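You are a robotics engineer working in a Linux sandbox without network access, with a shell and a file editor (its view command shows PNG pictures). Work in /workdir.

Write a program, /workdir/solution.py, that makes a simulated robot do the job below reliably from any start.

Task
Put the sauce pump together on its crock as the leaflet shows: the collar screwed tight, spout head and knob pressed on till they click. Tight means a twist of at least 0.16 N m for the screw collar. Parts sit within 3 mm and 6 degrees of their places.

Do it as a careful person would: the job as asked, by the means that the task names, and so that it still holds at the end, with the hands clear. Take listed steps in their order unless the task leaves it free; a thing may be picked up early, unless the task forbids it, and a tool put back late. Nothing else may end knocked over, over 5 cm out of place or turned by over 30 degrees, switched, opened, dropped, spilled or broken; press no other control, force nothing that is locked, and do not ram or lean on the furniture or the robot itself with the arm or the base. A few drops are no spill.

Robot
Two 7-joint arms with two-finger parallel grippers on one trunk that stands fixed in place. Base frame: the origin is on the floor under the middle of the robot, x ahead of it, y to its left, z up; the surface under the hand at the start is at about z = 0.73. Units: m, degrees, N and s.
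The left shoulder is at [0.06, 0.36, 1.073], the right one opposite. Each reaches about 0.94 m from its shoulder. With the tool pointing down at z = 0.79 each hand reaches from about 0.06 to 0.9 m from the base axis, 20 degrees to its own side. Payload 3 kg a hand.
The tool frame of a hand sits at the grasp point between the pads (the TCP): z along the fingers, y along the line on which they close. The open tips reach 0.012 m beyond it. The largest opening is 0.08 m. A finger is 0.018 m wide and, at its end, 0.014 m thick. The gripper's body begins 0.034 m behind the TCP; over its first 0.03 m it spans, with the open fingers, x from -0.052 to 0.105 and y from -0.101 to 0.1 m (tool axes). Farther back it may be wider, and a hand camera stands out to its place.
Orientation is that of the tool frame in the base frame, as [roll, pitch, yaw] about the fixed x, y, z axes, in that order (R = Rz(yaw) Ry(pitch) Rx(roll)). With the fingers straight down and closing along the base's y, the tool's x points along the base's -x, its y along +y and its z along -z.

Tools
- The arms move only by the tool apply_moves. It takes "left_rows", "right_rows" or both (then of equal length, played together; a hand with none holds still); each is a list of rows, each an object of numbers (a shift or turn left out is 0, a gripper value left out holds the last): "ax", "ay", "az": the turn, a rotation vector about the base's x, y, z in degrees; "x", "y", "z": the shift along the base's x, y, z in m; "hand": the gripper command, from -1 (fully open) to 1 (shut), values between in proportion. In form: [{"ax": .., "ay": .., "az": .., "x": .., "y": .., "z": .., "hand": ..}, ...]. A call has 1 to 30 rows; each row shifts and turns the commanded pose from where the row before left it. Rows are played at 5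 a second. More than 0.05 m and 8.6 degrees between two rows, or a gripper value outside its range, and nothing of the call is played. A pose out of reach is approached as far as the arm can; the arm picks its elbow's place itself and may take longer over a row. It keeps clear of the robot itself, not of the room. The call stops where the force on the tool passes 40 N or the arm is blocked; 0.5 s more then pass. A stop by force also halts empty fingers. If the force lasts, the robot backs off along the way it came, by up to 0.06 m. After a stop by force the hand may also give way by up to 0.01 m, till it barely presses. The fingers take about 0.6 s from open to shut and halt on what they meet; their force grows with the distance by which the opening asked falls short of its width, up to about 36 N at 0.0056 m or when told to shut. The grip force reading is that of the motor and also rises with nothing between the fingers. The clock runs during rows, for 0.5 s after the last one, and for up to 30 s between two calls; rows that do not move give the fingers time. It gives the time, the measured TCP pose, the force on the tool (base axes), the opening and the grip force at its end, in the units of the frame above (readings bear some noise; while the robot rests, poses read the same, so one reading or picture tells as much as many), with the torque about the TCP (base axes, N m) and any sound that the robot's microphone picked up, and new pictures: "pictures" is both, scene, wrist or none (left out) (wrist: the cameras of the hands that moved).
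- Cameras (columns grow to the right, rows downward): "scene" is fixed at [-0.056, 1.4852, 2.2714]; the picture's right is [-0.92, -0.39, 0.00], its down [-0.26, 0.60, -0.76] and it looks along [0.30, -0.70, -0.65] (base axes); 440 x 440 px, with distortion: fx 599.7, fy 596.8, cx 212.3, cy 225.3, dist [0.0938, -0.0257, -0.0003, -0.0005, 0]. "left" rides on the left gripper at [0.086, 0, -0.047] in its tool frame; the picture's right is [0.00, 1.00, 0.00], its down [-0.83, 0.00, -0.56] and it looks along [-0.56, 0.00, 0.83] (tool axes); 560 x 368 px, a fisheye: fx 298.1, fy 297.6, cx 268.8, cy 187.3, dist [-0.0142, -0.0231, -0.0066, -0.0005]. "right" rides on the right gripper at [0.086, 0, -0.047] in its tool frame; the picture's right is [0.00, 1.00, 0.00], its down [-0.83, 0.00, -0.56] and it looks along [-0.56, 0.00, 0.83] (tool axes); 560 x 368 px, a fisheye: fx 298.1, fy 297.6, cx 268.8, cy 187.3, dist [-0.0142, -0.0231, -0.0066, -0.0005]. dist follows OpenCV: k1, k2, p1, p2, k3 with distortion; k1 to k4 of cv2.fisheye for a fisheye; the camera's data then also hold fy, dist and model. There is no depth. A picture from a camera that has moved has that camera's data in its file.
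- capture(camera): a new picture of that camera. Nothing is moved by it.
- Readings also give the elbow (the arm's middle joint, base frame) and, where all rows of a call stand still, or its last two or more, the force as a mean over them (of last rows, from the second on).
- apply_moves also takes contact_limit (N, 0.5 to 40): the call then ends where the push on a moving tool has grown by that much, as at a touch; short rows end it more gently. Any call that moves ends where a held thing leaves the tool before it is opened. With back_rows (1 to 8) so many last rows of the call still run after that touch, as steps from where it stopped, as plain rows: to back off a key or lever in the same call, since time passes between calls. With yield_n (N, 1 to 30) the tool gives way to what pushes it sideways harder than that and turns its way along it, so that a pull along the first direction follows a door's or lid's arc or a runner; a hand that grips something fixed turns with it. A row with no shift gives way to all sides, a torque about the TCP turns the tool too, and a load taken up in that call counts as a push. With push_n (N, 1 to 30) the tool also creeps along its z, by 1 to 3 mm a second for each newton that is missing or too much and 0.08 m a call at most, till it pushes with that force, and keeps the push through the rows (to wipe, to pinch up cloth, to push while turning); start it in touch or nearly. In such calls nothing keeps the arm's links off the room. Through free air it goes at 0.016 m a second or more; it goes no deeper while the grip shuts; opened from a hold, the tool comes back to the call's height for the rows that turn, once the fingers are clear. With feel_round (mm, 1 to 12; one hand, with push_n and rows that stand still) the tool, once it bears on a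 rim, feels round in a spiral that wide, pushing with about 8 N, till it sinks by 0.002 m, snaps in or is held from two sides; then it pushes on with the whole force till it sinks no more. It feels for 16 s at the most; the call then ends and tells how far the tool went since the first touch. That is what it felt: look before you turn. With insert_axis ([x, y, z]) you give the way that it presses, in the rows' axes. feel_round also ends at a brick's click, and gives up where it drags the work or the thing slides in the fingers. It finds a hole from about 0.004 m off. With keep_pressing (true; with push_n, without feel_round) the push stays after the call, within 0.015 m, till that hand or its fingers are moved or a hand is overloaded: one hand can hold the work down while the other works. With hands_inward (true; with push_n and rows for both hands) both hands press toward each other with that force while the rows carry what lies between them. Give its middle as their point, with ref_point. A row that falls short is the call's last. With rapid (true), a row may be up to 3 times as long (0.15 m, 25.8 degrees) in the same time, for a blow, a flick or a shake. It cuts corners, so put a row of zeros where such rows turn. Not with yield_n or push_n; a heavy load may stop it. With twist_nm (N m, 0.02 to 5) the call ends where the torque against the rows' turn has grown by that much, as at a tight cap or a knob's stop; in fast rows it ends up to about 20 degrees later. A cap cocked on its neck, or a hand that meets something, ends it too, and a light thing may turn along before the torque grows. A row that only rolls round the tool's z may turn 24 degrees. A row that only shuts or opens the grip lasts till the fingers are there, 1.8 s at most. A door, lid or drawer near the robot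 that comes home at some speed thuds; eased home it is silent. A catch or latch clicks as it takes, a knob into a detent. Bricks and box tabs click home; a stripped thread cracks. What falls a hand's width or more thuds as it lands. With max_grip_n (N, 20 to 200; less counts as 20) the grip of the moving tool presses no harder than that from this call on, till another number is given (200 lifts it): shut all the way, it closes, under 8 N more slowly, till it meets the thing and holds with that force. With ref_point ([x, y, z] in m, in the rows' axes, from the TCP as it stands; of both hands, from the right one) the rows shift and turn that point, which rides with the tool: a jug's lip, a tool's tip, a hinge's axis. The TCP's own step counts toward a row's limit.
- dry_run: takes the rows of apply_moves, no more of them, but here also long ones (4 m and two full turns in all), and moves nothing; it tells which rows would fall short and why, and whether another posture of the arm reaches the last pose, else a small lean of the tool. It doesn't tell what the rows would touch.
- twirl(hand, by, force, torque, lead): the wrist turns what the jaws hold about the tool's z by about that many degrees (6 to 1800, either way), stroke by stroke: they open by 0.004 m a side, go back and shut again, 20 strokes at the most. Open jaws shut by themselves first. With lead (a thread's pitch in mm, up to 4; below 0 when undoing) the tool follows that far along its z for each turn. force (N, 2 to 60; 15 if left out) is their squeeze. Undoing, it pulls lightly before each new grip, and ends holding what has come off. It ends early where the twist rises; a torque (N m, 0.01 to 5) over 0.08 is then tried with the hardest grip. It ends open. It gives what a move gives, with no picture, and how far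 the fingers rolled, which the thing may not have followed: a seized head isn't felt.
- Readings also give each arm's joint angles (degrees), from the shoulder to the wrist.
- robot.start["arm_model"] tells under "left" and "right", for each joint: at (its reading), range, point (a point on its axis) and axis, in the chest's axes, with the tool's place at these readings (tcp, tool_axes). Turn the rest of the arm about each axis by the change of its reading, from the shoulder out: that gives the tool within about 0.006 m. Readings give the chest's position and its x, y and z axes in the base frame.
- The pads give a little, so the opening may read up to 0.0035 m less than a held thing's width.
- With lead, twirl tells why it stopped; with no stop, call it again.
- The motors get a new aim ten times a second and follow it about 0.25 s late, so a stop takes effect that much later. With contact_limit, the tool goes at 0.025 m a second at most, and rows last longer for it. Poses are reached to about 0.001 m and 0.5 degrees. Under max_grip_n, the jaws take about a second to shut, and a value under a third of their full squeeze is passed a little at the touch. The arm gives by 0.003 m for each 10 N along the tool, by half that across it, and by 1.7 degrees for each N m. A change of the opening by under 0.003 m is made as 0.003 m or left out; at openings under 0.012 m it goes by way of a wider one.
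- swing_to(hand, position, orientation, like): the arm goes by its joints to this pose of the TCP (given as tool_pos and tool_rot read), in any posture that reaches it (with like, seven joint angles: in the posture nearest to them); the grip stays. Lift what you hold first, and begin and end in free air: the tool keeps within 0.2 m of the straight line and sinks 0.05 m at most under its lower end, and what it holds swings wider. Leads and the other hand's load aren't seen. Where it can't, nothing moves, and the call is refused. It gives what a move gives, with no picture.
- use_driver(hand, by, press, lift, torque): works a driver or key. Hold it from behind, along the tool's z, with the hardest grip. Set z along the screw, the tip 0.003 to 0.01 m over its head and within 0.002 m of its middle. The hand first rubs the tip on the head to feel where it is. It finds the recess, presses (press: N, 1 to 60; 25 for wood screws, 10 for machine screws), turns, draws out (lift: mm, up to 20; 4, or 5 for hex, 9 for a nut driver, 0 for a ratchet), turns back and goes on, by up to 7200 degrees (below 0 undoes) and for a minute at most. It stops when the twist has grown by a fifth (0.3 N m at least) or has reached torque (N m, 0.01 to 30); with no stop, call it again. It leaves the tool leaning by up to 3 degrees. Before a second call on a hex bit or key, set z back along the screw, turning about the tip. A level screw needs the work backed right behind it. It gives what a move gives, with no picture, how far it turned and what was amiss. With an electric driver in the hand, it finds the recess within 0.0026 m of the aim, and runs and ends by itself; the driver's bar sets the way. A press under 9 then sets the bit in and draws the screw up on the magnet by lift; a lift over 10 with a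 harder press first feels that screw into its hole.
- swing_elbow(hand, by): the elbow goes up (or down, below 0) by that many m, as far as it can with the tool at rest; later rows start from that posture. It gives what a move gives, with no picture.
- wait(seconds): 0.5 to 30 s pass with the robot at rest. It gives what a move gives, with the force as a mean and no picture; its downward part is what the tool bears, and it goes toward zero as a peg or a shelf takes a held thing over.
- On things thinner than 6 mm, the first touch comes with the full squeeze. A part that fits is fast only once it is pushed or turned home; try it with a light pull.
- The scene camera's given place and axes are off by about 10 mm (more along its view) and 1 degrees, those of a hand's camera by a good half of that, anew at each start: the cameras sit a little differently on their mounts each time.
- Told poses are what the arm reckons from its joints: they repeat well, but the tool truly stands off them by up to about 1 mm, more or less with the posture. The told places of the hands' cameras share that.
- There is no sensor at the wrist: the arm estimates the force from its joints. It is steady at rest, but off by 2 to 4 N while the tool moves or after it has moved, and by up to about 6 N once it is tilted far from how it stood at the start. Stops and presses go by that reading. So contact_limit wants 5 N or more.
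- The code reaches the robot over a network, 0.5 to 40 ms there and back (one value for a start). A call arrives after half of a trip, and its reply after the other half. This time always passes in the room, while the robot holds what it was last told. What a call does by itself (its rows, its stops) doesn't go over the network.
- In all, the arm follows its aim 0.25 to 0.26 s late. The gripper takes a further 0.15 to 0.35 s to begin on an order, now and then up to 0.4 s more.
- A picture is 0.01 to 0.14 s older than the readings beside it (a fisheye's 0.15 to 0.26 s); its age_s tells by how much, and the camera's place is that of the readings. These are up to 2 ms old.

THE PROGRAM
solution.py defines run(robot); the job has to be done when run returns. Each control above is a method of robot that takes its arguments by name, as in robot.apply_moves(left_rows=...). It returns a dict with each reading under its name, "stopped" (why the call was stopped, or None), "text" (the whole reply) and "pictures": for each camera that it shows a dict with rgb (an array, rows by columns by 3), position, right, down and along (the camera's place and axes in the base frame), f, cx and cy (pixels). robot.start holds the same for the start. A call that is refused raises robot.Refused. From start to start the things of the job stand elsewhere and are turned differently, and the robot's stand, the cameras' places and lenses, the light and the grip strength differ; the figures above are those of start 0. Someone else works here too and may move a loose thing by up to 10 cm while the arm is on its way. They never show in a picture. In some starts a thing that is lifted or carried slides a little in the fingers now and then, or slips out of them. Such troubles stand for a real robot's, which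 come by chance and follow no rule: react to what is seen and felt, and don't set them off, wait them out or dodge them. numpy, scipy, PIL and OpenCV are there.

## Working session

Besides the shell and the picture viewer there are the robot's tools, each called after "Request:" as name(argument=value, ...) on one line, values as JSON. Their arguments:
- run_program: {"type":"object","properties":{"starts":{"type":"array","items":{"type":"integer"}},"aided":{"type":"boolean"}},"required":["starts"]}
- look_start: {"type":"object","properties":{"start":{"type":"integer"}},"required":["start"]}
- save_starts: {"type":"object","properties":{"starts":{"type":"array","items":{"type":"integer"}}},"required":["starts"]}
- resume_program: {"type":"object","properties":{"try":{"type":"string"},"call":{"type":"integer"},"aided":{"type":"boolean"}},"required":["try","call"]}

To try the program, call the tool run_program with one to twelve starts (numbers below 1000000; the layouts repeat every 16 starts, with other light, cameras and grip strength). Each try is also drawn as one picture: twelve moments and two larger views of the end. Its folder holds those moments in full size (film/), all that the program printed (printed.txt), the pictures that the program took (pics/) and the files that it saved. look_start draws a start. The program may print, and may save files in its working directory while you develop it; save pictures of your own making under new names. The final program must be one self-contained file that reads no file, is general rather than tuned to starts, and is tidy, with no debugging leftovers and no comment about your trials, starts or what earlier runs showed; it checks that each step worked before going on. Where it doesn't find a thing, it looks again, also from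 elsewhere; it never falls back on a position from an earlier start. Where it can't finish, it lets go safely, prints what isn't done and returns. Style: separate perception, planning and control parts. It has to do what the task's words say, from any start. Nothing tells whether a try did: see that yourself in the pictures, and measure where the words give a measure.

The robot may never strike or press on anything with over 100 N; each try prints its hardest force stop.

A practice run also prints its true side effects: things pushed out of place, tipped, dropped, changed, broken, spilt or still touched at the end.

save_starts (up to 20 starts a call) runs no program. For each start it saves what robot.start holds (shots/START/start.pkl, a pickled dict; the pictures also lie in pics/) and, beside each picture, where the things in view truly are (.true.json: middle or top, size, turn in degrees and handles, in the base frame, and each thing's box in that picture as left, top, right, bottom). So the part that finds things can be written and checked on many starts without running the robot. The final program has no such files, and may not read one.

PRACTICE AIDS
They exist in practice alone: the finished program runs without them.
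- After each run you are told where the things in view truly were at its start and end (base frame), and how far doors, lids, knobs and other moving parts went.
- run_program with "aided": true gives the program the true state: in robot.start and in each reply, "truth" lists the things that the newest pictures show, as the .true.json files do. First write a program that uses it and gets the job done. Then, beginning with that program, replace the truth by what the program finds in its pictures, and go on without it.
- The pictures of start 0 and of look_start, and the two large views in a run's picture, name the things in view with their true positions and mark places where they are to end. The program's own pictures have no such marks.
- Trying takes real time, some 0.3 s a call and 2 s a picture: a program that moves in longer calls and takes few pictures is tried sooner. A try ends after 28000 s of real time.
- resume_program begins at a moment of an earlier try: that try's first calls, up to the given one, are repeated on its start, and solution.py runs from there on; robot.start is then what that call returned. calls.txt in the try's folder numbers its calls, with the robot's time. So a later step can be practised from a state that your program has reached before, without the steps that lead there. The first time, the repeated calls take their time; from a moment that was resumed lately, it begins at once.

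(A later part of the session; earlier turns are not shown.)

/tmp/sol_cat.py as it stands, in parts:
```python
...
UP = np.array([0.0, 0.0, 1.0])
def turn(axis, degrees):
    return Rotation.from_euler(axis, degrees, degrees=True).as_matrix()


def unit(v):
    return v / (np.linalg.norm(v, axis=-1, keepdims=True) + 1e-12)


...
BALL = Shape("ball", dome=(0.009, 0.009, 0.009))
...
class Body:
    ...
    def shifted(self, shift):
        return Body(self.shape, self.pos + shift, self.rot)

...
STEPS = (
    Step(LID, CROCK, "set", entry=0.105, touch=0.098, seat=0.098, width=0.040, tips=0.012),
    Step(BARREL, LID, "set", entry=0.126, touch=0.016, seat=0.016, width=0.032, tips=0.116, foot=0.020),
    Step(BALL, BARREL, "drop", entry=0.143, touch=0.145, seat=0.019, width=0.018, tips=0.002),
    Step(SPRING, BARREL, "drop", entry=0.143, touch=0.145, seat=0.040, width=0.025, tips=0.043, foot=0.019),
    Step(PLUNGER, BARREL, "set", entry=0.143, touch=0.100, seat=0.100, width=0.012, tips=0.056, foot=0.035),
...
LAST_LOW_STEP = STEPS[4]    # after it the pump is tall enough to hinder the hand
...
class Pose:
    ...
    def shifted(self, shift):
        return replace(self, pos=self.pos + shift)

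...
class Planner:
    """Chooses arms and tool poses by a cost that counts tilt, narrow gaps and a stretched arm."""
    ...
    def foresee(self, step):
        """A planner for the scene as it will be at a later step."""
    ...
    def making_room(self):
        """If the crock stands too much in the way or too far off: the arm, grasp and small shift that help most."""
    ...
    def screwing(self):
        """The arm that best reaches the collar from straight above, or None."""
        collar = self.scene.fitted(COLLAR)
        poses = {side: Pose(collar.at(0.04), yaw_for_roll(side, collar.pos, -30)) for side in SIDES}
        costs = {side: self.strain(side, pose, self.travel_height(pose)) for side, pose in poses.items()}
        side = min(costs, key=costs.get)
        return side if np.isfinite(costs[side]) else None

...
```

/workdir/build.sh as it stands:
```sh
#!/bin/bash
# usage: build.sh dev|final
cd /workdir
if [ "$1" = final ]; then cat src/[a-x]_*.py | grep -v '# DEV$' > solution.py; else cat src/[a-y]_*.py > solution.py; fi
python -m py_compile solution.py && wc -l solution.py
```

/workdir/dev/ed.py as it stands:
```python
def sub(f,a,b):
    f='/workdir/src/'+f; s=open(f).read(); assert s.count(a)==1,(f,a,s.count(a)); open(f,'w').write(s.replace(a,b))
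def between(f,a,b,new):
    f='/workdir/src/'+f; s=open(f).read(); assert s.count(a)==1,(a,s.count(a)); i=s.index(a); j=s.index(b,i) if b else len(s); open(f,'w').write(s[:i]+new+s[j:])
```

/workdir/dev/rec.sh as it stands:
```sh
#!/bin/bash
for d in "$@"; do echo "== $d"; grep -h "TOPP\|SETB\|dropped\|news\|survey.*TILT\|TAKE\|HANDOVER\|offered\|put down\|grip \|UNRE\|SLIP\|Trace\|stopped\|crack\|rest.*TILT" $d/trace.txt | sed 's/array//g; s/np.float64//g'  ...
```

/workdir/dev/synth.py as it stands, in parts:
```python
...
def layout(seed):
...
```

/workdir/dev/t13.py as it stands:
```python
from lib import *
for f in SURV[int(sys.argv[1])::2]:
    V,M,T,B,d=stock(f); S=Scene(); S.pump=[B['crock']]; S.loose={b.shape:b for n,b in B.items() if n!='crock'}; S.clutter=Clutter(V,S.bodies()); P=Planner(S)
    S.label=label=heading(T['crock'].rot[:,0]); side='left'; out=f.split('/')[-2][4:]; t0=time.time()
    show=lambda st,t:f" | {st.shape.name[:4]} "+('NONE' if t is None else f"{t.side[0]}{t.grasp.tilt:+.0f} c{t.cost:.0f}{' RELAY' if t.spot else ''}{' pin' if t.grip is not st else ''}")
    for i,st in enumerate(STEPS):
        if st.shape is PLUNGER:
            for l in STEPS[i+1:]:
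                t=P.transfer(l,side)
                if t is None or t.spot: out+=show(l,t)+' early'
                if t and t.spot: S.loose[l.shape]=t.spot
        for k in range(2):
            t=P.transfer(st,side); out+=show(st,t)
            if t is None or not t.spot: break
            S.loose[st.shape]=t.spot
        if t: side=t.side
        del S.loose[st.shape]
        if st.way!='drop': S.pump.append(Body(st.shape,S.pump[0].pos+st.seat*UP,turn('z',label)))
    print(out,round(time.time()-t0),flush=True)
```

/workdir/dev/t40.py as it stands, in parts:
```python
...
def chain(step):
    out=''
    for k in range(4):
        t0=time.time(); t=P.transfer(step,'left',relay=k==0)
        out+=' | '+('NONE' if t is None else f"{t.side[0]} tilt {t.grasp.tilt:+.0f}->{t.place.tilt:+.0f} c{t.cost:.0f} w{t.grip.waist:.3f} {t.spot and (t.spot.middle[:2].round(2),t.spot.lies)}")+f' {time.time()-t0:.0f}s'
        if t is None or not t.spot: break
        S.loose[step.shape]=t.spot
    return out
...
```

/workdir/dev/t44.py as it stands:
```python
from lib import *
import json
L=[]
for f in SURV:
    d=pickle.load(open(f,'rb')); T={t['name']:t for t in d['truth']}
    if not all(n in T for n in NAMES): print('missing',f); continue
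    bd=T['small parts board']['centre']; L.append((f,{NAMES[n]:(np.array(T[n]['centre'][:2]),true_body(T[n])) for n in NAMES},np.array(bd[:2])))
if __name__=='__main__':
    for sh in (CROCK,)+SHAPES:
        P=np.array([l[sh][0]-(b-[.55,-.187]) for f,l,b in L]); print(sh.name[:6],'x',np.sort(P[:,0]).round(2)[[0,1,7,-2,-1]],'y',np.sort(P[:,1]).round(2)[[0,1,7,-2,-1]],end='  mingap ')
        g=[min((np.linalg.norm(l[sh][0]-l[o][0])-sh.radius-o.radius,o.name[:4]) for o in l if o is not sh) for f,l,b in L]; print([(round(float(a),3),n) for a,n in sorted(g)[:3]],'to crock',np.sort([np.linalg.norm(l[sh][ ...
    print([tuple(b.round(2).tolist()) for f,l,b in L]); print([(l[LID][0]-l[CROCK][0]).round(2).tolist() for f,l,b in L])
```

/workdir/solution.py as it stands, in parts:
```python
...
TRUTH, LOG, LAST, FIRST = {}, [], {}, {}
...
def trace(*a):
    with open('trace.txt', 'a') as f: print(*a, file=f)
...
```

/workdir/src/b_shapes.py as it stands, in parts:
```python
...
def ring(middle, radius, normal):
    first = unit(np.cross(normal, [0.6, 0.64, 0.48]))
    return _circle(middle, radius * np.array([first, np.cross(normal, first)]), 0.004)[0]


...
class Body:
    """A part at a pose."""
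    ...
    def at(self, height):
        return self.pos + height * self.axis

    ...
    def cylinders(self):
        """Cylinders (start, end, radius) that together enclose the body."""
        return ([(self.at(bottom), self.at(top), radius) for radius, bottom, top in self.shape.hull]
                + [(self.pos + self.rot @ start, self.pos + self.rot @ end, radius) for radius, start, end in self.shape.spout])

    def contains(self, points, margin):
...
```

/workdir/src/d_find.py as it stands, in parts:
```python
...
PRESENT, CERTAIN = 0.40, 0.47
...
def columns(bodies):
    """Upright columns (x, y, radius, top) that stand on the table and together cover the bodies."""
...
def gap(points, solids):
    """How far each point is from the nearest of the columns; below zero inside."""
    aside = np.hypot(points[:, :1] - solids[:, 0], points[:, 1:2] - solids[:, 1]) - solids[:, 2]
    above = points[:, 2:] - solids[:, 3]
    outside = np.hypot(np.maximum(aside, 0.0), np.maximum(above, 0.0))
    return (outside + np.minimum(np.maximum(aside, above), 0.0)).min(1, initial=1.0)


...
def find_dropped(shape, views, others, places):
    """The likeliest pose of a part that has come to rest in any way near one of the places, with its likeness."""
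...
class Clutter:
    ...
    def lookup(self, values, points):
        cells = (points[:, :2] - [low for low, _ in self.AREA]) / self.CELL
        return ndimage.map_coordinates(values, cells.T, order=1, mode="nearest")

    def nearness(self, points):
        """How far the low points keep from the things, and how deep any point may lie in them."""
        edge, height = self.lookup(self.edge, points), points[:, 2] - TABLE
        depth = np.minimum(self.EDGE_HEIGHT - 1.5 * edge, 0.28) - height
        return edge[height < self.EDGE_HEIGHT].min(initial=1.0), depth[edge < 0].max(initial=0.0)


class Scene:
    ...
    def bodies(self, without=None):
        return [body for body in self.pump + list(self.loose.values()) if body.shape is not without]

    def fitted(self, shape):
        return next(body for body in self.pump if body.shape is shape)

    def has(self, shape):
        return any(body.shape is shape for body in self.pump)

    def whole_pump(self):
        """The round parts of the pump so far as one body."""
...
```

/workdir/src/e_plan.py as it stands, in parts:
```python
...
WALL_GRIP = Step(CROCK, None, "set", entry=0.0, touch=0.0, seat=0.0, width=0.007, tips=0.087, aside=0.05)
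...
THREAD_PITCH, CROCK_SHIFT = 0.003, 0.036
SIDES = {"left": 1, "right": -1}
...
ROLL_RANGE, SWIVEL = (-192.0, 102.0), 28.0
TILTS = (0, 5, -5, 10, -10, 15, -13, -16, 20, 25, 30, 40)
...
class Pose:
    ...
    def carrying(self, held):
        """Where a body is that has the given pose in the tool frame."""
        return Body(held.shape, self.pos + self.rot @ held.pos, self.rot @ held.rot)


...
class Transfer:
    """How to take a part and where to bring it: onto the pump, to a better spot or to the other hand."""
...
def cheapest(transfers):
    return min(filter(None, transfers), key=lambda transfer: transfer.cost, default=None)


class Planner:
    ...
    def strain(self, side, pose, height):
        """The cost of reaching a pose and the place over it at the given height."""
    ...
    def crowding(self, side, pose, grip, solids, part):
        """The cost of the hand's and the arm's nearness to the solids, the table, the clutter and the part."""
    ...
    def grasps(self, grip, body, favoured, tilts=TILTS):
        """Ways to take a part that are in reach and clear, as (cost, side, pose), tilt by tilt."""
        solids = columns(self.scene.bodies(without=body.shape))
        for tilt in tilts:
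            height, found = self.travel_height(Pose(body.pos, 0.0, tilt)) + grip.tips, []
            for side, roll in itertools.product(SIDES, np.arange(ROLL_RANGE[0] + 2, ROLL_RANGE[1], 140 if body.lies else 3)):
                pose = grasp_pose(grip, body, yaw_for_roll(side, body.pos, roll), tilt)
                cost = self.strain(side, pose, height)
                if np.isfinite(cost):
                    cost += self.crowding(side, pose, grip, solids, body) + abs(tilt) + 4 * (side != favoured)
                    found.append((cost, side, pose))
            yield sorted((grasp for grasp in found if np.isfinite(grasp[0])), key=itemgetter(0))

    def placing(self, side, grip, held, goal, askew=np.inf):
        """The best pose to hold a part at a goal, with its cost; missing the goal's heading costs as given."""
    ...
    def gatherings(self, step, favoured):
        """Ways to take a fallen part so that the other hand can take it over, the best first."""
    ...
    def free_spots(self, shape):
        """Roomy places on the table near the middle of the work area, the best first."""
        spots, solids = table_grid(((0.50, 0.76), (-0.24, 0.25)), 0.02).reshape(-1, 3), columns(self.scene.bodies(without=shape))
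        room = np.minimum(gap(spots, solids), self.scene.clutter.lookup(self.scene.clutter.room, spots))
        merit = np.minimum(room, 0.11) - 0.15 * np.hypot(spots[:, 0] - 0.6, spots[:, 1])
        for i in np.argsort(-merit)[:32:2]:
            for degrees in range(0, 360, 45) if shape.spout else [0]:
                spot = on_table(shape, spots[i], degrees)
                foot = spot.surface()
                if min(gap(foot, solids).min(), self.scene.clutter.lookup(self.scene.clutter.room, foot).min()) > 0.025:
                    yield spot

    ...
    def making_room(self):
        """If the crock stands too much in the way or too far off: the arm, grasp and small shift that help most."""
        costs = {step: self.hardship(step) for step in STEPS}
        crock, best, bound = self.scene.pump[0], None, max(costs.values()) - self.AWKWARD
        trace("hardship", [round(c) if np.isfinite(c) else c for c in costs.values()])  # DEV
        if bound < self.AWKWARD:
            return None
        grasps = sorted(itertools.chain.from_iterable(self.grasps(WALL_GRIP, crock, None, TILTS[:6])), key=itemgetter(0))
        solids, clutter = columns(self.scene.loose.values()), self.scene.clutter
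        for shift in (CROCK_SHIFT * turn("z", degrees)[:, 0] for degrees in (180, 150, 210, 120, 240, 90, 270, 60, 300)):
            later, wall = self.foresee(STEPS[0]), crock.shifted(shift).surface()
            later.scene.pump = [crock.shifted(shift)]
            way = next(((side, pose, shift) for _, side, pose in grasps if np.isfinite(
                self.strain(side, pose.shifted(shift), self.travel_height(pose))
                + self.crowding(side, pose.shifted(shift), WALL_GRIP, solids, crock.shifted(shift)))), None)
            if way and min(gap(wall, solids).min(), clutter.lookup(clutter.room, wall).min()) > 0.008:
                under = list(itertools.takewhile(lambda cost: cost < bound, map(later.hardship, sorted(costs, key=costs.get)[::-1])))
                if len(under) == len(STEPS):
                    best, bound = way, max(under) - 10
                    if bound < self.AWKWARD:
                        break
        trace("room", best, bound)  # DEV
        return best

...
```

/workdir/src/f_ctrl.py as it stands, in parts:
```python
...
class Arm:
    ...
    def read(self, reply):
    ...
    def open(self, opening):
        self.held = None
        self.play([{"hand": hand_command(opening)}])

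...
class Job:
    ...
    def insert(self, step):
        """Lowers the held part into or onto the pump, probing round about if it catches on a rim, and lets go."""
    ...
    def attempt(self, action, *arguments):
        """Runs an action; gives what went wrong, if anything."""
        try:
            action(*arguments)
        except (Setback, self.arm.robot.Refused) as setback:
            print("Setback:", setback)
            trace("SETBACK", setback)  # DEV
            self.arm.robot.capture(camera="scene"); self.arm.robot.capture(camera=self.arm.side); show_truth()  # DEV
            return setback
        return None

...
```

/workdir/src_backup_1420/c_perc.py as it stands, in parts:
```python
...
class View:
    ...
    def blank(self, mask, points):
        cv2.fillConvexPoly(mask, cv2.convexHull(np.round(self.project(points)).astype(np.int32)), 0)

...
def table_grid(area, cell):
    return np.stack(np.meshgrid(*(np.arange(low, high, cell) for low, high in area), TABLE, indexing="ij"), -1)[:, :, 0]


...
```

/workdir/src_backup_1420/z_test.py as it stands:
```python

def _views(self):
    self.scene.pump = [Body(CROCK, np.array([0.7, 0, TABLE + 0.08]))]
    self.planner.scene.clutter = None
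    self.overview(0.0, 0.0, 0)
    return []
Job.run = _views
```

```bash
cd /workdir; python - <<'EOF'
import sys; sys.path.insert(0,'dev')
from ed import *
sub('f_ctrl.py',"""        \"\"\"Runs an action; gives what went wrong, if anything.\"\"\"
        try:
            action(*arguments)
        except (Setback, self.arm.robot.Refused) as setback:
""","""        \"\"\"Runs an action; gives what went wrong, if anything: a setback, a refusal or a picture beyond measuring.\"\"\"
        try:
            action(*arguments)
        except (Setback, self.arm.robot.Refused, ValueError, cv2.error) as setback:
""")
sub('f_ctrl.py',"""            trace("SETBACK", setback)  # DEV
""","""            trace("SETBACK", setback, "" if isinstance(setback, Setback) else __import__("traceback").format_exc())  # DEV
""")
EOF
./build.sh final; cat > dev/unused.py <<'EOF'
import ast,collections,re
s=open('/workdir/solution.py').read(); t=ast.parse(s)
words=collections.Counter(re.findall(r'[A-Za-z_]\w*',re.sub(r'""".*?"""|#.*?\n','\n',s,flags=re.S)))
names=set()
for n in ast.walk(t):
    if isinstance(n,(ast.FunctionDef,ast.ClassDef)): names.add(n.name)
    if isinstance(n,ast.Name) and isinstance(n.ctx,ast.Store): names.add(n.id)
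    if isinstance(n,ast.Attribute) and isinstance(n.ctx,ast.Store): names.add(n.attr)
    if isinstance(n,ast.alias): names.add(n.asname or n.name)
print('once:',[n for n in names if words[n]<2])
for f in ast.walk(t):
    if isinstance(f,ast.FunctionDef):
        st={n.id for n in ast.walk(f) if isinstance(n,ast.Name) and isinstance(n.ctx,ast.Store)}|{a.arg for a in f.args.args}
        ld={n.id for n in ast.walk(f) if isinstance(n,ast.Name) and isinstance(n.ctx,ast.Load)}
        if st-ld-{'_','self'}: print(f.name,st-ld-{'_','self'})
al={n.attr for n in ast.walk(t) if isinstance(n,ast.Attribute) and isinstance(n.ctx,ast.Load)}
print('attr never read',{n.attr for n in ast.walk(t) if isinstance(n,ast.Attribute) and isinstance(n.ctx,ast.Store)}-al)
print('long',[(i+1,len(l)) for i,l in enumerate(s.split('\n')) if len(l)>120])
print('dev',re.findall(r'trace\(|compare\(|TRUTH|truth',s))
EOF
python dev/unused.py
```

```text
2019 solution.py
once: ['has']
attr never read set()
long [(242, 128), (249, 124), (349, 123), (361, 122), (855, 122), (1203, 125), (1214, 122), (1221, 128), (1223, 128), (1260, 129), (1272, 127), (1298, 122), (1304, 122), (1326, 121), (1328, 121), (1335, 133), (1693, 121), (1796, 121)]
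dev []
```

```bash
cd /workdir; awk 'length>120 {print FILENAME": "$0}' src/[a-f]_*.py | grep -v "# DEV$" | sed 's/src.//'
```

```text
b_shapes.py:                 + [(self.pos + self.rot @ start, self.pos + self.rot @ end, radius) for radius, start, end in self.shape.spout])
b_shapes.py:             inside |= (np.abs(along) < length / 2 + margin) & ((offsets ** 2).sum(-1) - along ** 2 < (radius + margin) ** 2)
c_perc.py:             self.blank(mask, np.vstack([ring(middle, radius, unit(end - start)) for middle in np.linspace(start, end, 4)]))
c_perc.py:         flat = cv2.fisheye.undistortPoints(((pixels - self.centre) / self.focal)[None], np.eye(3), np.array(self.lens))[0]
d_find.py:             dropped = find_dropped(shape, views, self.bodies(), self.changes + ([body.middle] if score > PRESENT else []))
e_plan.py:             for side, roll in itertools.product(SIDES, np.arange(ROLL_RANGE[0] + 2, ROLL_RANGE[1], 140 if body.lies else 3)):
e_plan.py:         solids = solids[(np.hypot(*(solids[:, :2] - goal.pos[:2]).T) > 0.006) | (solids[:, 2] > goal.shape.radius + 0.02)]
e_plan.py:         for cost, pose in sorted(((self.strain(side, pose, height) + extra, pose) for pose, extra in poses), key=itemgetter(0)):
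e_plan.py:                 best = min(best, (cost + self.crowding(side, pose, grip, solids, pose.carrying(held)), pose), key=itemgetter(0))
e_plan.py:         spots, solids = table_grid(((0.50, 0.76), (-0.24, 0.25)), 0.02).reshape(-1, 3), columns(self.scene.bodies(without=shape))
e_plan.py:         options = [(*self.placing(side, grip, held, spot), spot) for spot in itertools.islice(self.free_spots(held.shape), 16)]
e_plan.py:                 best = cheapest([best, place and Transfer(grip, side, pose, place, cost + more + onward.cost + 15, spot)])
e_plan.py:         """The way to get a part onto the pump in its turn: directly, or first to a better spot. None if there is none."""
e_plan.py:         grasps = sorted(itertools.chain.from_iterable(self.grasps(WALL_GRIP, crock, None, TILTS[:6])), key=itemgetter(0))
e_plan.py:         for shift in (CROCK_SHIFT * turn("z", degrees)[:, 0] for degrees in (180, 150, 210, 120, 240, 90, 270, 60, 300)):
e_plan.py:                 under = list(itertools.takewhile(lambda cost: cost < bound, map(later.hardship, sorted(costs, key=costs.get)[::-1])))
f_ctrl.py:         body = Body(step.shape, self.scene.fitted(step.guide).pos * [1, 1, 0] + height * UP, turn("z", self.scene.label))
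f_ctrl.py:         transfer = next(filter(self.bears_out, itertools.islice(self.planner.gatherings(step, self.arm.side), 12)), None)
```

```bash
cd /workdir/dev; python - <<'EOF'
from ed import *
sub('b_shapes.py',"""        return ([(self.at(bottom), self.at(top), radius) for radius, bottom, top in self.shape.hull]
                + [(self.pos + self.rot @ start, self.pos + self.rot @ end, radius) for radius, start, end in self.shape.spout])
""","""        pieces = [(radius, bottom * UP, top * UP) for radius, bottom, top in self.shape.hull] + list(self.shape.spout)
        return [(self.pos + self.rot @ start, self.pos + self.rot @ end, radius) for radius, start, end in pieces]
""")
sub('b_shapes.py',"""            inside |= (np.abs(along) < length / 2 + margin) & ((offsets ** 2).sum(-1) - along ** 2 < (radius + margin) ** 2)
""","""            aside_squared = (offsets ** 2).sum(-1) - along ** 2
            inside |= (np.abs(along) < length / 2 + margin) & (aside_squared < (radius + margin) ** 2)
""")
sub('c_perc.py',"""            self.blank(mask, np.vstack([ring(middle, radius, unit(end - start)) for middle in np.linspace(start, end, 4)]))
""","""            rings = [ring(middle, radius, unit(end - start)) for middle in np.linspace(start, end, 4)]
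            self.blank(mask, np.vstack(rings))
""")
sub('c_perc.py',"""        flat = cv2.fisheye.undistortPoints(((pixels - self.centre) / self.focal)[None], np.eye(3), np.array(self.lens))[0]
""","""        bent = (pixels - self.centre) / self.focal
        flat = cv2.fisheye.undistortPoints(bent[None], np.eye(3), np.array(self.lens))[0]
""")
sub('d_find.py',"""            dropped = find_dropped(shape, views, self.bodies(), self.changes + ([body.middle] if score > PRESENT else []))
""","""            places = self.changes + ([body.middle] if score > PRESENT else [])
            dropped = find_dropped(shape, views, self.bodies(), places)
""")
sub('d_find.py',"""    def has(self, shape):
        return any(body.shape is shape for body in self.pump)

""","")
sub('e_plan.py',"""        solids = columns(self.scene.bodies(without=body.shape))
        for tilt in tilts:
""","""        solids = columns(self.scene.bodies(without=body.shape))
        rolls = np.arange(ROLL_RANGE[0] + 2, ROLL_RANGE[1], 140 if body.lies else 3)
        for tilt in tilts:
""")
sub('e_plan.py',"itertools.product(SIDES, np.arange(ROLL_RANGE[0] + 2, ROLL_RANGE[1], 140 if body.lies else 3)):","itertools.product(SIDES, rolls):")
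sub('e_plan.py',"""        solids = solids[(np.hypot(*(solids[:, :2] - goal.pos[:2]).T) > 0.006) | (solids[:, 2] > goal.shape.radius + 0.02)]
""","""        off_axis = np.hypot(*(solids[:, :2] - goal.pos[:2]).T) > 0.006
        solids = solids[off_axis | (solids[:, 2] > goal.shape.radius + 0.02)]
""")
sub('e_plan.py',"""        for cost, pose in sorted(((self.strain(side, pose, height) + extra, pose) for pose, extra in poses), key=itemgetter(0)):
            if cost < best[0]:
                best = min(best, (cost + self.crowding(side, pose, grip, solids, pose.carrying(held)), pose), key=itemgetter(0))
""","""        options = [(self.strain(side, pose, height) + extra, pose) for pose, extra in poses]
        for cost, pose in sorted(options, key=itemgetter(0)):
            if cost < best[0]:
                cost += self.crowding(side, pose, grip, solids, pose.carrying(held))
                best = min(best, (cost, pose), key=itemgetter(0))
""")
sub('e_plan.py',"""        spots, solids = table_grid(((0.50, 0.76), (-0.24, 0.25)), 0.02).reshape(-1, 3), columns(self.scene.bodies(without=shape))
        room = np.minimum(gap(spots, solids), self.scene.clutter.lookup(self.scene.clutter.room, spots))
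""","""        spots = table_grid(((0.50, 0.76), (-0.24, 0.25)), 0.02).reshape(-1, 3)
        solids = columns(self.scene.bodies(without=shape))
        room = np.minimum(gap(spots, solids), self.scene.clutter.room_at(spots))
""")
sub('e_plan.py',"self.scene.clutter.lookup(self.scene.clutter.room, foot).min()","self.scene.clutter.room_at(foot).min()")
sub('e_plan.py',"clutter.lookup(clutter.room, wall).min()","clutter.room_at(wall).min()")
sub('d_find.py',"""    def nearness(self, points):
""","""    def room_at(self, points):
        \"\"\"How far the bare table reaches round each point.\"\"\"
        return self.lookup(self.room, points)

    def nearness(self, points):
""")
sub('e_plan.py',"""        options = [(*self.placing(side, grip, held, spot), spot) for spot in itertools.islice(self.free_spots(held.shape), 16)]
""","""        spots = itertools.islice(self.free_spots(held.shape), 16)
        options = [(*self.placing(side, grip, held, spot), spot) for spot in spots]
""")
sub('e_plan.py',"""                best = cheapest([best, place and Transfer(grip, side, pose, place, cost + more + onward.cost + 15, spot)])
""","""                total = cost + more + onward.cost + 15
                best = cheapest([best, place and Transfer(grip, side, pose, place, total, spot)])
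""")
sub('e_plan.py',"""directly, or first to a better spot. None if there is none.""","""directly or by way of a better spot, or None.""")
sub('e_plan.py',"""        grasps = sorted(itertools.chain.from_iterable(self.grasps(WALL_GRIP, crock, None, TILTS[:6])), key=itemgetter(0))
""","""        grasps = sorted(itertools.chain(*self.grasps(WALL_GRIP, crock, None, TILTS[:6])), key=itemgetter(0))
""")
sub('e_plan.py',"""        for shift in (CROCK_SHIFT * turn("z", degrees)[:, 0] for degrees in (180, 150, 210, 120, 240, 90, 270, 60, 300)):
""","""        hardest_first = sorted(costs, key=costs.get)[::-1]
        for degrees in (180, 150, 210, 120, 240, 90, 270, 60, 300):
            shift = CROCK_SHIFT * turn("z", degrees)[:, 0]
""")
sub('e_plan.py',"map(later.hardship, sorted(costs, key=costs.get)[::-1])","map(later.hardship, hardest_first)")
sub('f_ctrl.py',"""        body = Body(step.shape, self.scene.fitted(step.guide).pos * [1, 1, 0] + height * UP, turn("z", self.scene.label))
""","""        place = self.scene.fitted(step.guide).pos * [1, 1, 0] + height * UP
        body = Body(step.shape, place, turn("z", self.scene.label))
""")
sub('f_ctrl.py',"""        transfer = next(filter(self.bears_out, itertools.islice(self.planner.gatherings(step, self.arm.side), 12)), None)
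""","""        transfers = itertools.islice(self.planner.gatherings(step, self.arm.side), 12)
        transfer = next(filter(self.bears_out, transfers), None)
""")
EOF
cd ..; ./build.sh final; python dev/unused.py; cd dev; (timeout 500 python t13.py 0 2>&1 | tail -8 | cut -c1-200 > /tmp/a0 &); timeout 500 python t13.py 1 2>&1 | tail -3 | cut -c1-200; sleep 5; tail -3 /tmp/a0
```

```text
2035 solution.py
once: []
attr never read set()
long []
dev []
start9 | lid l+0 c0 | barr r+0 c4 | ball r+0 c2 | spri r+0 c0 | plun r+0 c0 | coll r+5 c8 | spou r+10 c12 | knob r+0 c1 8
start11 | lid l+0 c0 | barr r+0 c4 | ball r+0 c0 | spri r+0 c0 | plun r+0 c0 | coll r+0 c0 | spou r+0 c2 | knob l+15 c42 13
start14 | lid l+0 c0 | barr l+0 c0 | ball l+0 c0 | spri r-10 c16 | spou l+5 c115 RELAY pin early | plun r+5 c9 | coll l+0 c4 | spou l+0 c9 | knob l+0 c1 55
start10 | lid l+0 c0 | barr r+0 c4 | ball r+0 c3 | spri r+0 c0 | plun r+0 c0 | coll r+0 c0 | spou r-5 c33 | knob l-10 c16 20
start12 | lid l+0 c0 | barr l-5 c8 | ball l+0 c0 | spri r+0 c10 | plun l+0 c4 | coll l+0 c0 | spou l+0 c4 | knob l+0 c1 7
start15 | lid l+0 c0 | barr r+0 c4 | ball r+0 c0 | spri r+0 c1 | spou r+0 c37 RELAY pin early | plun r+5 c8 | coll r+0 c0 | spou r+0 c3 | knob r+0 c0 21
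```

```bash
cd /workdir; sed 's/^VICTIMS = .*/VICTIMS = (HEAD, KNOB)/' dev/z_topple.py > src/z_test.py; cat src/[a-z]_*.py > solution.py; rm src/z_test.py
```

```text
(no output)
```

Request:
run_program(starts=[3,4,5], aided=true)

```text
start 3: the program ran to its end; ended at 1151 s after 573 calls; force stops 0; side effects: none; picture: runs/039_start3/film.png
truly, at the start (base frame, m): sauce crock middle [0.742, 0.069, 0.782], turned 72.0 degrees; crock lid middle [0.703, 0.211, 0.744], turned 90.0 degrees; pump barrel middle [0.494, -0.055, 0.794], turned -47.0 degrees; valve ball middle [0.722, -0.182, 0.739], turned -113.0 degrees; pump spring middle [0.561, -0.071, 0.76], turned -33.0 degrees; pump plunger middle [0.615, -0.049, 0.774], turned -135.0 degrees; screw collar middle [0.53, 0.107, 0.747], turned -96.0 degrees; spout head middle [0.736, -0.075, 0.747], turned 156.0 degrees; push knob middle [0.513, 0.014, 0.74], turned -74.0 degrees; crank grip middle [0.6, 0.325, 0.752], turned -90.0 degrees; crank nut middle [0.67, 0.325, 0.741], turned -90.0 degrees; small parts board middle [0.55, -0.187, 0.742], turned -90.0 degrees; churn crank middle [0.55, 0.435, 0.753], turned -90.0 degrees; fountain basin middle [0.73, -0.382, 0.745], turned -90.0 degrees; can lid middle [0.65, 0.43, 0.743], turned -90.0 degrees; large tier middle [0.56, -0.397, 0.743], turned -90.0 degrees
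truly, at the end (base frame, m): sauce crock middle [0.747, 0.064, 0.782], turned 59.0 degrees; crock lid middle [0.746, 0.064, 0.842], turned -38.0 degrees; pump plunger middle [0.746, 0.064, 0.874], turned -164.0 degrees; screw collar middle [0.746, 0.064, 0.859], turned -111.0 degrees; spout head middle [0.774, 0.048, 0.923], turned 60.0 degrees; push knob middle [0.698, -0.008, 0.75], turned 109.0 degrees; tier spacer middle [0.54, -0.527, 0.738], turned -90.0 degrees; churn crank middle [0.55, 0.435, 0.753], turned -90.0 degrees; large tier middle [0.56, -0.397, 0.743], turned -90.0 degrees; tier spacer middle [0.54, -0.607, 0.738], turned -90.0 degrees; crank grip middle [0.6, 0.325, 0.752], turned -90.0 degrees; can lid middle [0.65, 0.43, 0.743], turned -90.0 degrees; churn bridge middle [0.65, 0.54, 0.737], turned 0.0 degrees
Setback: toppled on purpose
Setback: toppled on purpose
Setback: there is no clear way to pick up the knob
Setback: there is no clear way to pick up the knob
Setback: there is no clear way to pick up the knob
Setback: there is no clear way to pick up the knob
Not done: knob

start 4: the program ran to its end; ended at 1192 s after 614 calls; force stops 0; side effects: none; picture: runs/039_start4/film.png
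truly, at the start (base frame, m): sauce crock middle [0.771, 0.049, 0.782], turned -94.0 degrees; crock lid middle [0.739, 0.22, 0.744], turned 179.0 degrees; pump barrel middle [0.627, 0.016, 0.794], turned -49.0 degrees; valve ball middle [0.547, 0.209, 0.739], turned 166.0 degrees; pump spring middle [0.673, 0.085, 0.76], turned -51.0 degrees; pump plunger middle [0.601, 0.087, 0.774], turned 45.0 degrees; screw collar middle [0.607, 0.254, 0.747], turned 103.0 degrees; spout head middle [0.766, -0.087, 0.747], turned -59.0 degrees; push knob middle [0.639, 0.324, 0.74], turned 13.0 degrees; small parts board middle [0.6, -0.088, 0.742], turned -90.0 degrees; large tier middle [0.61, -0.297, 0.743], turned -90.0 degrees; fountain basin middle [0.78, -0.283, 0.745], turned -90.0 degrees; tier spacer middle [0.59, -0.428, 0.738], turned -90.0 degrees; crank grip middle [0.65, 0.425, 0.752], turned -90.0 degrees; fountain base middle [0.74, -0.467, 0.772], turned -90.0 degrees; leaflet middle [0.976, 0.004, 0.863], turned -89.0 degrees
truly, at the end (base frame, m): sauce crock middle [0.77, 0.05, 0.782], turned -96.0 degrees; crock lid middle [0.77, 0.05, 0.842], turned 159.0 degrees; pump plunger middle [0.769, 0.051, 0.874], turned -78.0 degrees; screw collar middle [0.77, 0.05, 0.859], turned 95.0 degrees; spout head middle [0.737, 0.054, 0.924], turned -96.0 degrees; push knob middle [0.77, 0.051, 0.942], turned 167.0 degrees; tier spacer middle [0.59, -0.508, 0.738], turned -90.0 degrees; tier spacer middle [0.59, -0.428, 0.738], turned -90.0 degrees; churn crank middle [0.6, 0.535, 0.753], turned -90.0 degrees; crank grip middle [0.65, 0.425, 0.752], turned -90.0 degrees; large tier middle [0.61, -0.297, 0.743], turned -90.0 degrees
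Setback: the barrel slipped out of the fingers
Setback: toppled on purpose
Setback: toppled on purpose
Setback: the right arm doesn't reach [0.6   0.14  0.985]
The pump is put together.

start 5: the program ran to its end; ended at 856 s after 474 calls; force stops 0; side effects: none; picture: runs/039_start5/film.png
truly, at the start (base frame, m): sauce crock middle [0.742, -0.022, 0.782], turned 8.0 degrees; crock lid middle [0.737, 0.139, 0.744], turned -42.0 degrees; pump barrel middle [0.518, -0.061, 0.794], turned -3.0 degrees; valve ball middle [0.489, -0.157, 0.739], turned 159.0 degrees; pump spring middle [0.519, 0.057, 0.76], turned 143.0 degrees; pump plunger middle [0.776, -0.164, 0.774], turned -110.0 degrees; screw collar middle [0.619, 0.15, 0.747], turned -92.0 degrees; spout head middle [0.607, -0.035, 0.747], turned -98.0 degrees; push knob middle [0.502, 0.144, 0.74], turned -43.0 degrees; crank grip middle [0.6, 0.325, 0.752], turned -90.0 degrees; crank nut middle [0.67, 0.325, 0.741], turned -90.0 degrees; small parts board middle [0.55, -0.188, 0.742], turned -90.0 degrees; can lid middle [0.65, 0.43, 0.743], turned -90.0 degrees; churn crank middle [0.55, 0.435, 0.753], turned -90.0 degrees; large tier middle [0.56, -0.397, 0.743], turned -90.0 degrees; churn bridge middle [0.65, 0.54, 0.737], turned 0.0 degrees
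truly, at the end (base frame, m): sauce crock middle [0.741, -0.024, 0.782], turned 7.0 degrees; crock lid middle [0.741, -0.025, 0.842], turned -63.0 degrees; pump plunger middle [0.741, -0.025, 0.874], turned -139.0 degrees; screw collar middle [0.741, -0.025, 0.859], turned -116.0 degrees; spout head middle [0.745, -0.057, 0.924], turned 7.0 degrees; push knob middle [0.741, -0.025, 0.942], turned 11.0 degrees; tier spacer middle [0.54, -0.528, 0.738], turned -90.0 degrees; churn crank middle [0.55, 0.435, 0.753], turned -90.0 degrees; large tier middle [0.56, -0.397, 0.743], turned -90.0 degrees; tier spacer middle [0.54, -0.608, 0.738], turned -90.0 degrees; crank grip middle [0.6, 0.325, 0.752], turned -90.0 degrees; can lid middle [0.65, 0.43, 0.743], turned -90.0 degrees; churn bridge middle [0.65, 0.54, 0.737], turned 0.0 degrees
Setback: toppled on purpose
Setback: toppled on purpose
The pump is put together.
```

```bash
cd /workdir; for s in 3 4 5; do echo == $s; awk '/TOPPLED/{n++} n>=1' runs/039_start$s/trace.txt | grep "TOPP\|SETB\|survey.*TILT\|TAKE\|HANDOVER\|offered\|put down\|UNRE\|SLIP\|Trace\|stopped\|STRAI\|taker\|   to " | sed 's/array//g; s/np.float64//g' | cut -c1-170 | uniq | head -24; done
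```

```text
== 3
TOPPLED spout head
SETBACK toppled on purpose 
STRAIGHTEN right [ 22.2 -47.5 -37.3 151.1 -27.9  72.    4.5]
   to [-19.4 -37.9  -1.  152.7  -0.7  65.2 -20.2] [ 0.3803 -0.48    1.0795]
   survey spout  err [14.4 41.5  5.6] spin -90.8 TILT 90 #340
TAKE spout head right 26 0 16 None
HANDOVER (Pose(pos=([0.55, 0.  , 1.11]), yaw=90, tilt=-44.50443793775577), Pose(pos=([0.54995611, 0.02932885, 1.1337635 ]), yaw=-90.0, tilt=-44.50443793775577)) [ 19.9   
     offered spout  err [ 1.   1.6 20.8] spin -7.8 TILT 45 #366
  taker [ 41.   -2.8 -15.6 120.6  51.7  53.3 -94. ]
     put down spout  err [ 0.6 -1.3 -0.7] spin -1.5 #380
TAKE spout head left -19 0 1 None
TAKE knob left -68 0 4 None
TOPPLED knob
SETBACK toppled on purpose 
   survey knob err [ 0.9 -0.5 -0.2]  TILT 90 #481
SETBACK there is no clear way to pick up the knob 
   survey knob err [ 0.8 -0.5  0.1]  TILT 90 #510
SETBACK there is no clear way to pick up the knob 
   survey knob err [ 0.8 -0.5  0.1]  TILT 90 #539
SETBACK there is no clear way to pick up the knob 
STRAIGHTEN left [ 32.3 -54.4 -44.5 150.3 -35.7  77.1  11.4]
   to [-19.4 -38.3  -1.1 152.9  -0.6  65.1 -20.2] [0.3796 0.4798 1.0804]
   survey knob err [ 0.8 -0.4  0.1]  TILT 90 #569
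SETBACK there is no clear way to pick up the knob 
== 4
TOPPLED spout head
SETBACK toppled on purpose 
TAKE spout head left -68 0 8 None
TAKE knob left 88 -5 12 None
TOPPLED knob
SETBACK toppled on purpose 
   survey knob err [-0.6  0.5 20.6]  TILT 180 #497
TAKE knob left -49 0 1 None
HANDOVER (Pose(pos=([0.55, 0.  , 1.11]), yaw=-90, tilt=-90.69284890003388), Pose(pos=([ 0.55005469, -0.02678895,  1.10994118]), yaw=90.0, tilt=-90.69284890003388)) [  10.
     offered knob err [-0.2  0.8 -1.4]  TILT 89 #515
  taker [120.9 -85.3 -85.6 135.1  11.2  14.3 -94.1]
SETBACK the right arm doesn't reach [0.6   0.14  0.985] 
     put down knob err [-0.5 -0.6 -1.7]  #560
STRAIGHTEN right [ 47.7 -69.7 -52.4 148.5 -48.   89.6  23.1]
   to [-19.5 -37.9  -1.  152.6  -0.6  65.4 -20. ] [ 0.3803 -0.4797  1.0803]
TAKE knob right -41 15 20 None
== 5
TOPPLED spout head
SETBACK toppled on purpose 
TAKE spout head right 26 0 1 None
TAKE knob right 80 0 0 None
TOPPLED knob
SETBACK toppled on purpose 
TAKE knob right 108 0 1 None
```

```bash
cd /workdir/dev; cat synth.py; ls -lt t*.py | head -30 | awk '{print $8,$9}' | tr '\n' ' '; grep -l "synth" t*.py; cat t13.py
```

```text
from t44 import *
mod.trace=lambda *a:None
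RANGE={CROCK:((.53,.75),(-.12,.08)),LID:((.51,.78),(.11,.22)),COLLAR:((.49,.8),(-.17,.2)),KNOB:((.49,.8),(-.08,.22)),BARREL:((.49,.81),(-.28,.11)),HEAD:((.5,.79),(-.24,.04)),PLUNGER:((.5,.84),(-.31,.03)),SPRING:((.48,.81),(-.3,.17)),BALL:((.49,.82),(-.3,.13))}
_C={}
def layout(seed):
    rng=np.random.default_rng(seed); f,_,bd=L[seed%len(L)]
    if f not in _C:
        V,M,T,B,d=stock(f); _C[f]=Clutter(V,list(B.values()))
    C=_C[f]; off=bd-[.55,-.187]
    while True:
        out=[]
        for sh,R in RANGE.items():
            for k in range(100):
                b=on_table(sh,np.r_[[rng.uniform(*r) for r in R]+off,0],rng.uniform(-180,180)); pts=b.surface()
                if C.lookup(C.room,pts).min()>0.022 and all(gap(pts,columns([o])).min()>(.039 if o.shape is CROCK else .029) for o in out): out.append(b); break
            else: break
        else: break
    S=Scene(); S.pump=out[:1]; S.loose={b.shape:b for b in out[1:]}; S.clutter=C; S.label=out[0].heading; return S
def simulate(S,early=(PLUNGER,)):
    P=Planner(S); side='left'; out=''; ok=True; relayed=set()
    def reach(st):
        nonlocal out
        for k in range(3):
            t=P.transfer(st,side,relay=st not in relayed)
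            if t is None or not t.spot: return t
            out+=f' [{st.shape.name[:4]} U{t.cost:.0f}{"pin" if t.grip is PIN_GRIP else ""}]'; S.loose[st.shape]=t.spot; relayed.add(st)
    for i,st in enumerate(STEPS):
        if st.shape in early:
            for l in STEPS[i+1:]: reach(l)
        t=reach(st)
        if t is None: ok=False; out+=f' NONE {st.shape.name} {S.loose[st.shape].pos[:2].round(2)} crock {S.pump[0].pos[:2].round(2)}'
        else: side=t.side; out+=f' {t.cost:.0f}'
        del S.loose[st.shape]
        if st.way!='drop': S.pump.append(Body(st.shape,S.pump[0].pos+st.seat*UP,turn('z',S.label)))
        if st.way=='screw' and P.screwing() is None: ok=False; out+=' NOSCREW'
    return ok,out
if __name__=='__main__':
    for seed in range(int(sys.argv[1]),int(sys.argv[2]),2):
        t0=time.time(); ok,out=simulate(layout(seed)); print(seed,'ok' if ok else 'FAIL',out,f'{time.time()-t0:.0f}s',flush=True)
17:11 t63.py 16:23 t61.py 16:21 t62.py 15:21 t42.py 15:21 t13.py 15:11 t60.py 14:59 t59.py 14:58 t58.py 14:50 t57.py 13:26 t56.py 13:26 t55.py 13:26 t54.py 13:25 t53.py 12:38 t52.py 12:14 t51.py 12:13 t50.py 12:12 t49.py 12:10 t48.py 11:19 t47.py 11:18 t46.py 11:17 t45.py 11:07 t44.py 11:03 t43.py 11:02 t41.py 11:01 t40.py 10:58 t39.py 10:11 t38.py 10:11 t37.py 10:10 t36.py 10:10 t35.py t45.py
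t46.py
t47.py
from lib import *
for f in SURV[int(sys.argv[1])::2]:
    V,M,T,B,d=stock(f); S=Scene(); S.pump=[B['crock']]; S.loose={b.shape:b for n,b in B.items() if n!='crock'}; S.clutter=Clutter(V,S.bodies()); P=Planner(S)
    S.label=label=heading(T['crock'].rot[:,0]); side='left'; out=f.split('/')[-2][4:]; t0=time.time()
    show=lambda st,t:f" | {st.shape.name[:4]} "+('NONE' if t is None else f"{t.side[0]}{t.grasp.tilt:+.0f} c{t.cost:.0f}{' RELAY' if t.spot else ''}{' pin' if t.grip is not st else ''}")
    for i,st in enumerate(STEPS):
        if st.shape is PLUNGER:
            for l in STEPS[i+1:]:
                t=P.transfer(l,side)
                if t is None or t.spot: out+=show(l,t)+' early'
                if t and t.spot: S.loose[l.shape]=t.spot
        for k in range(2):
            t=P.transfer(st,side); out+=show(st,t)
            if t is None or not t.spot: break
            S.loose[st.shape]=t.spot
        if t: side=t.side
        del S.loose[st.shape]
        if st.way!='drop': S.pump.append(Body(st.shape,S.pump[0].pos+st.seat*UP,turn('z',label)))
    print(out,round(time.time()-t0),flush=True)
```

```bash
cd /workdir/dev; cat > t64.py <<'EOF'
from synth import *
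def sim(S):
    P=Planner(S); side='left'; out=''; ok=True; relayed=set()
    w=P.making_room()
    if w: S.pump=[S.pump[0].shifted(w[2])]; out+=' ROOM'
    def reach(st):
        nonlocal out
        for k in range(3):
            t=P.transfer(st,side,relay=st not in relayed)
            if t is None or not t.spot: return t
            out+=f' [{st.shape.name[:4]} {t.cost:.0f}]'; S.loose[st.shape]=t.spot; relayed.add(st)
    for i,st in enumerate(STEPS):
        if st is LAST_LOW_STEP:
            for l in STEPS[i+1:]: reach(l)
        t=reach(st)
        if t is None: ok=False; out+=f' NONE {st.shape.name} {S.loose[st.shape].pos[:2].round(2)} crock {S.pump[0].pos[:2].round(2)}'
        else: side=t.side; out+=f' {t.cost:.0f}'
        del S.loose[st.shape]
        if st.way!='drop': S.pump.append(Body(st.shape,S.pump[0].pos+st.seat*UP,turn('z',S.label)))
        if st.way=='screw' and P.screwing() is None: ok=False; out+=' NOSCREW'
    return ok,out
if __name__=='__main__':
  for seed in range(int(sys.argv[1]),int(sys.argv[2]),2):
    t0=time.time(); ok,out=sim(layout(seed)); print(seed,'ok' if ok else 'FAIL',out,f'{time.time()-t0:.0f}s',flush=True)
EOF
nohup python t64.py 1000 1120 > /tmp/t64_0.txt 2>&1 &
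nohup python t64.py 1001 1120 > /tmp/t64_1.txt 2>&1 &
sleep 570; cat /tmp/t64_?.txt | wc -l; grep -h "FAIL\|Error\|ROOM" /tmp/t64_?.txt | cut -c1-200
```

```text
27
1020 ok  ROOM 0 16 1 15 [spou 77] 4 0 7 74 98s
```

```bash
sleep 575; cat /tmp/t64_?.txt | wc -l
```

```text
68
```

```bash
sleep 575; cat /tmp/t64_?.txt | wc -l
```

```text
116
```

```bash
sleep 575; cat /tmp/t64_?.txt | wc -l; grep -h "FAIL\|Error\|ROOM" /tmp/t64_?.txt | cut -c1-200
```

```text
120
1020 ok  ROOM 0 16 1 15 [spou 77] 4 0 7 74 98s
1078 ok  ROOM 1 15 79 4 15 82 5 1 95s
1086 ok  ROOM 0 0 7 0 4 6 0 0 12s
1104 ok  ROOM 0 4 16 33 21 1 11 0 32s
1065 ok  ROOM 8 14 26 17 10 10 38 13 116s
1095 FAIL  0 15 NONE ball [0.83 0.  ] crock [ 0.68 -0.01] 15 4 14 24 4 32s
```

```bash
cd /workdir/dev; cat > t65.py <<'EOF'
from synth import *
S=layout(1095); P=Planner(S)
for b in S.bodies(): print(b.shape.name,b.pos[:2].round(3),round(b.heading))
st=STEPS[2]; b=S.loose[BALL]
print('now',[len(g) for g in P.grasps(st,b,None)])
F=P.foresee(st); print('later',[len(g) for g in F.grasps(st,b,None)])
for s in list(F.scene.loose):
    if s is not BALL:
        o=F.scene.loose.pop(s); print(s.name,[len(g) for g in F.grasps(st,b,None)]); F.scene.loose[s]=o
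F.scene.pump=[]; print('nopump',[len(g) for g in F.grasps(st,b,None)])
EOF
python t65.py
```

```text
crock [ 0.681 -0.01 ] -67
lid [0.803 0.193] -143
collar [ 0.817 -0.108] 23
knob [0.688 0.204] 22
barrel [ 0.843 -0.19 ] -158
spout head [ 0.676 -0.125] -99
plunger [ 0.623 -0.236] 54
spring [0.819 0.089] 142
ball [0.832 0.   ] -93
now [0, 0, 0, 0, 0, 0, 0, 0, 0, 0, 0, 0]
later [0, 0, 0, 0, 0, 0, 0, 0, 0, 0, 0, 0]
collar [0, 0, 0, 0, 0, 0, 0, 0, 0, 0, 0, 0]
knob [0, 0, 0, 0, 0, 0, 0, 0, 0, 0, 0, 0]
spout head [0, 0, 0, 0, 0, 0, 0, 0, 0, 0, 0, 0]
plunger [0, 0, 0, 0, 0, 0, 0, 0, 0, 0, 0, 0]
spring [0, 0, 0, 0, 0, 0, 0, 0, 0, 0, 0, 0]
nopump [0, 0, 0, 0, 0, 0, 0, 0, 0, 7, 3, 1]
```

```bash
cd /workdir; ./build.sh final; cp solution.py dev/final_v1.py; md5sum solution.py
```

```text
2035 solution.py
78475d32ece36fdb557b46c520f84bf2  solution.py
```

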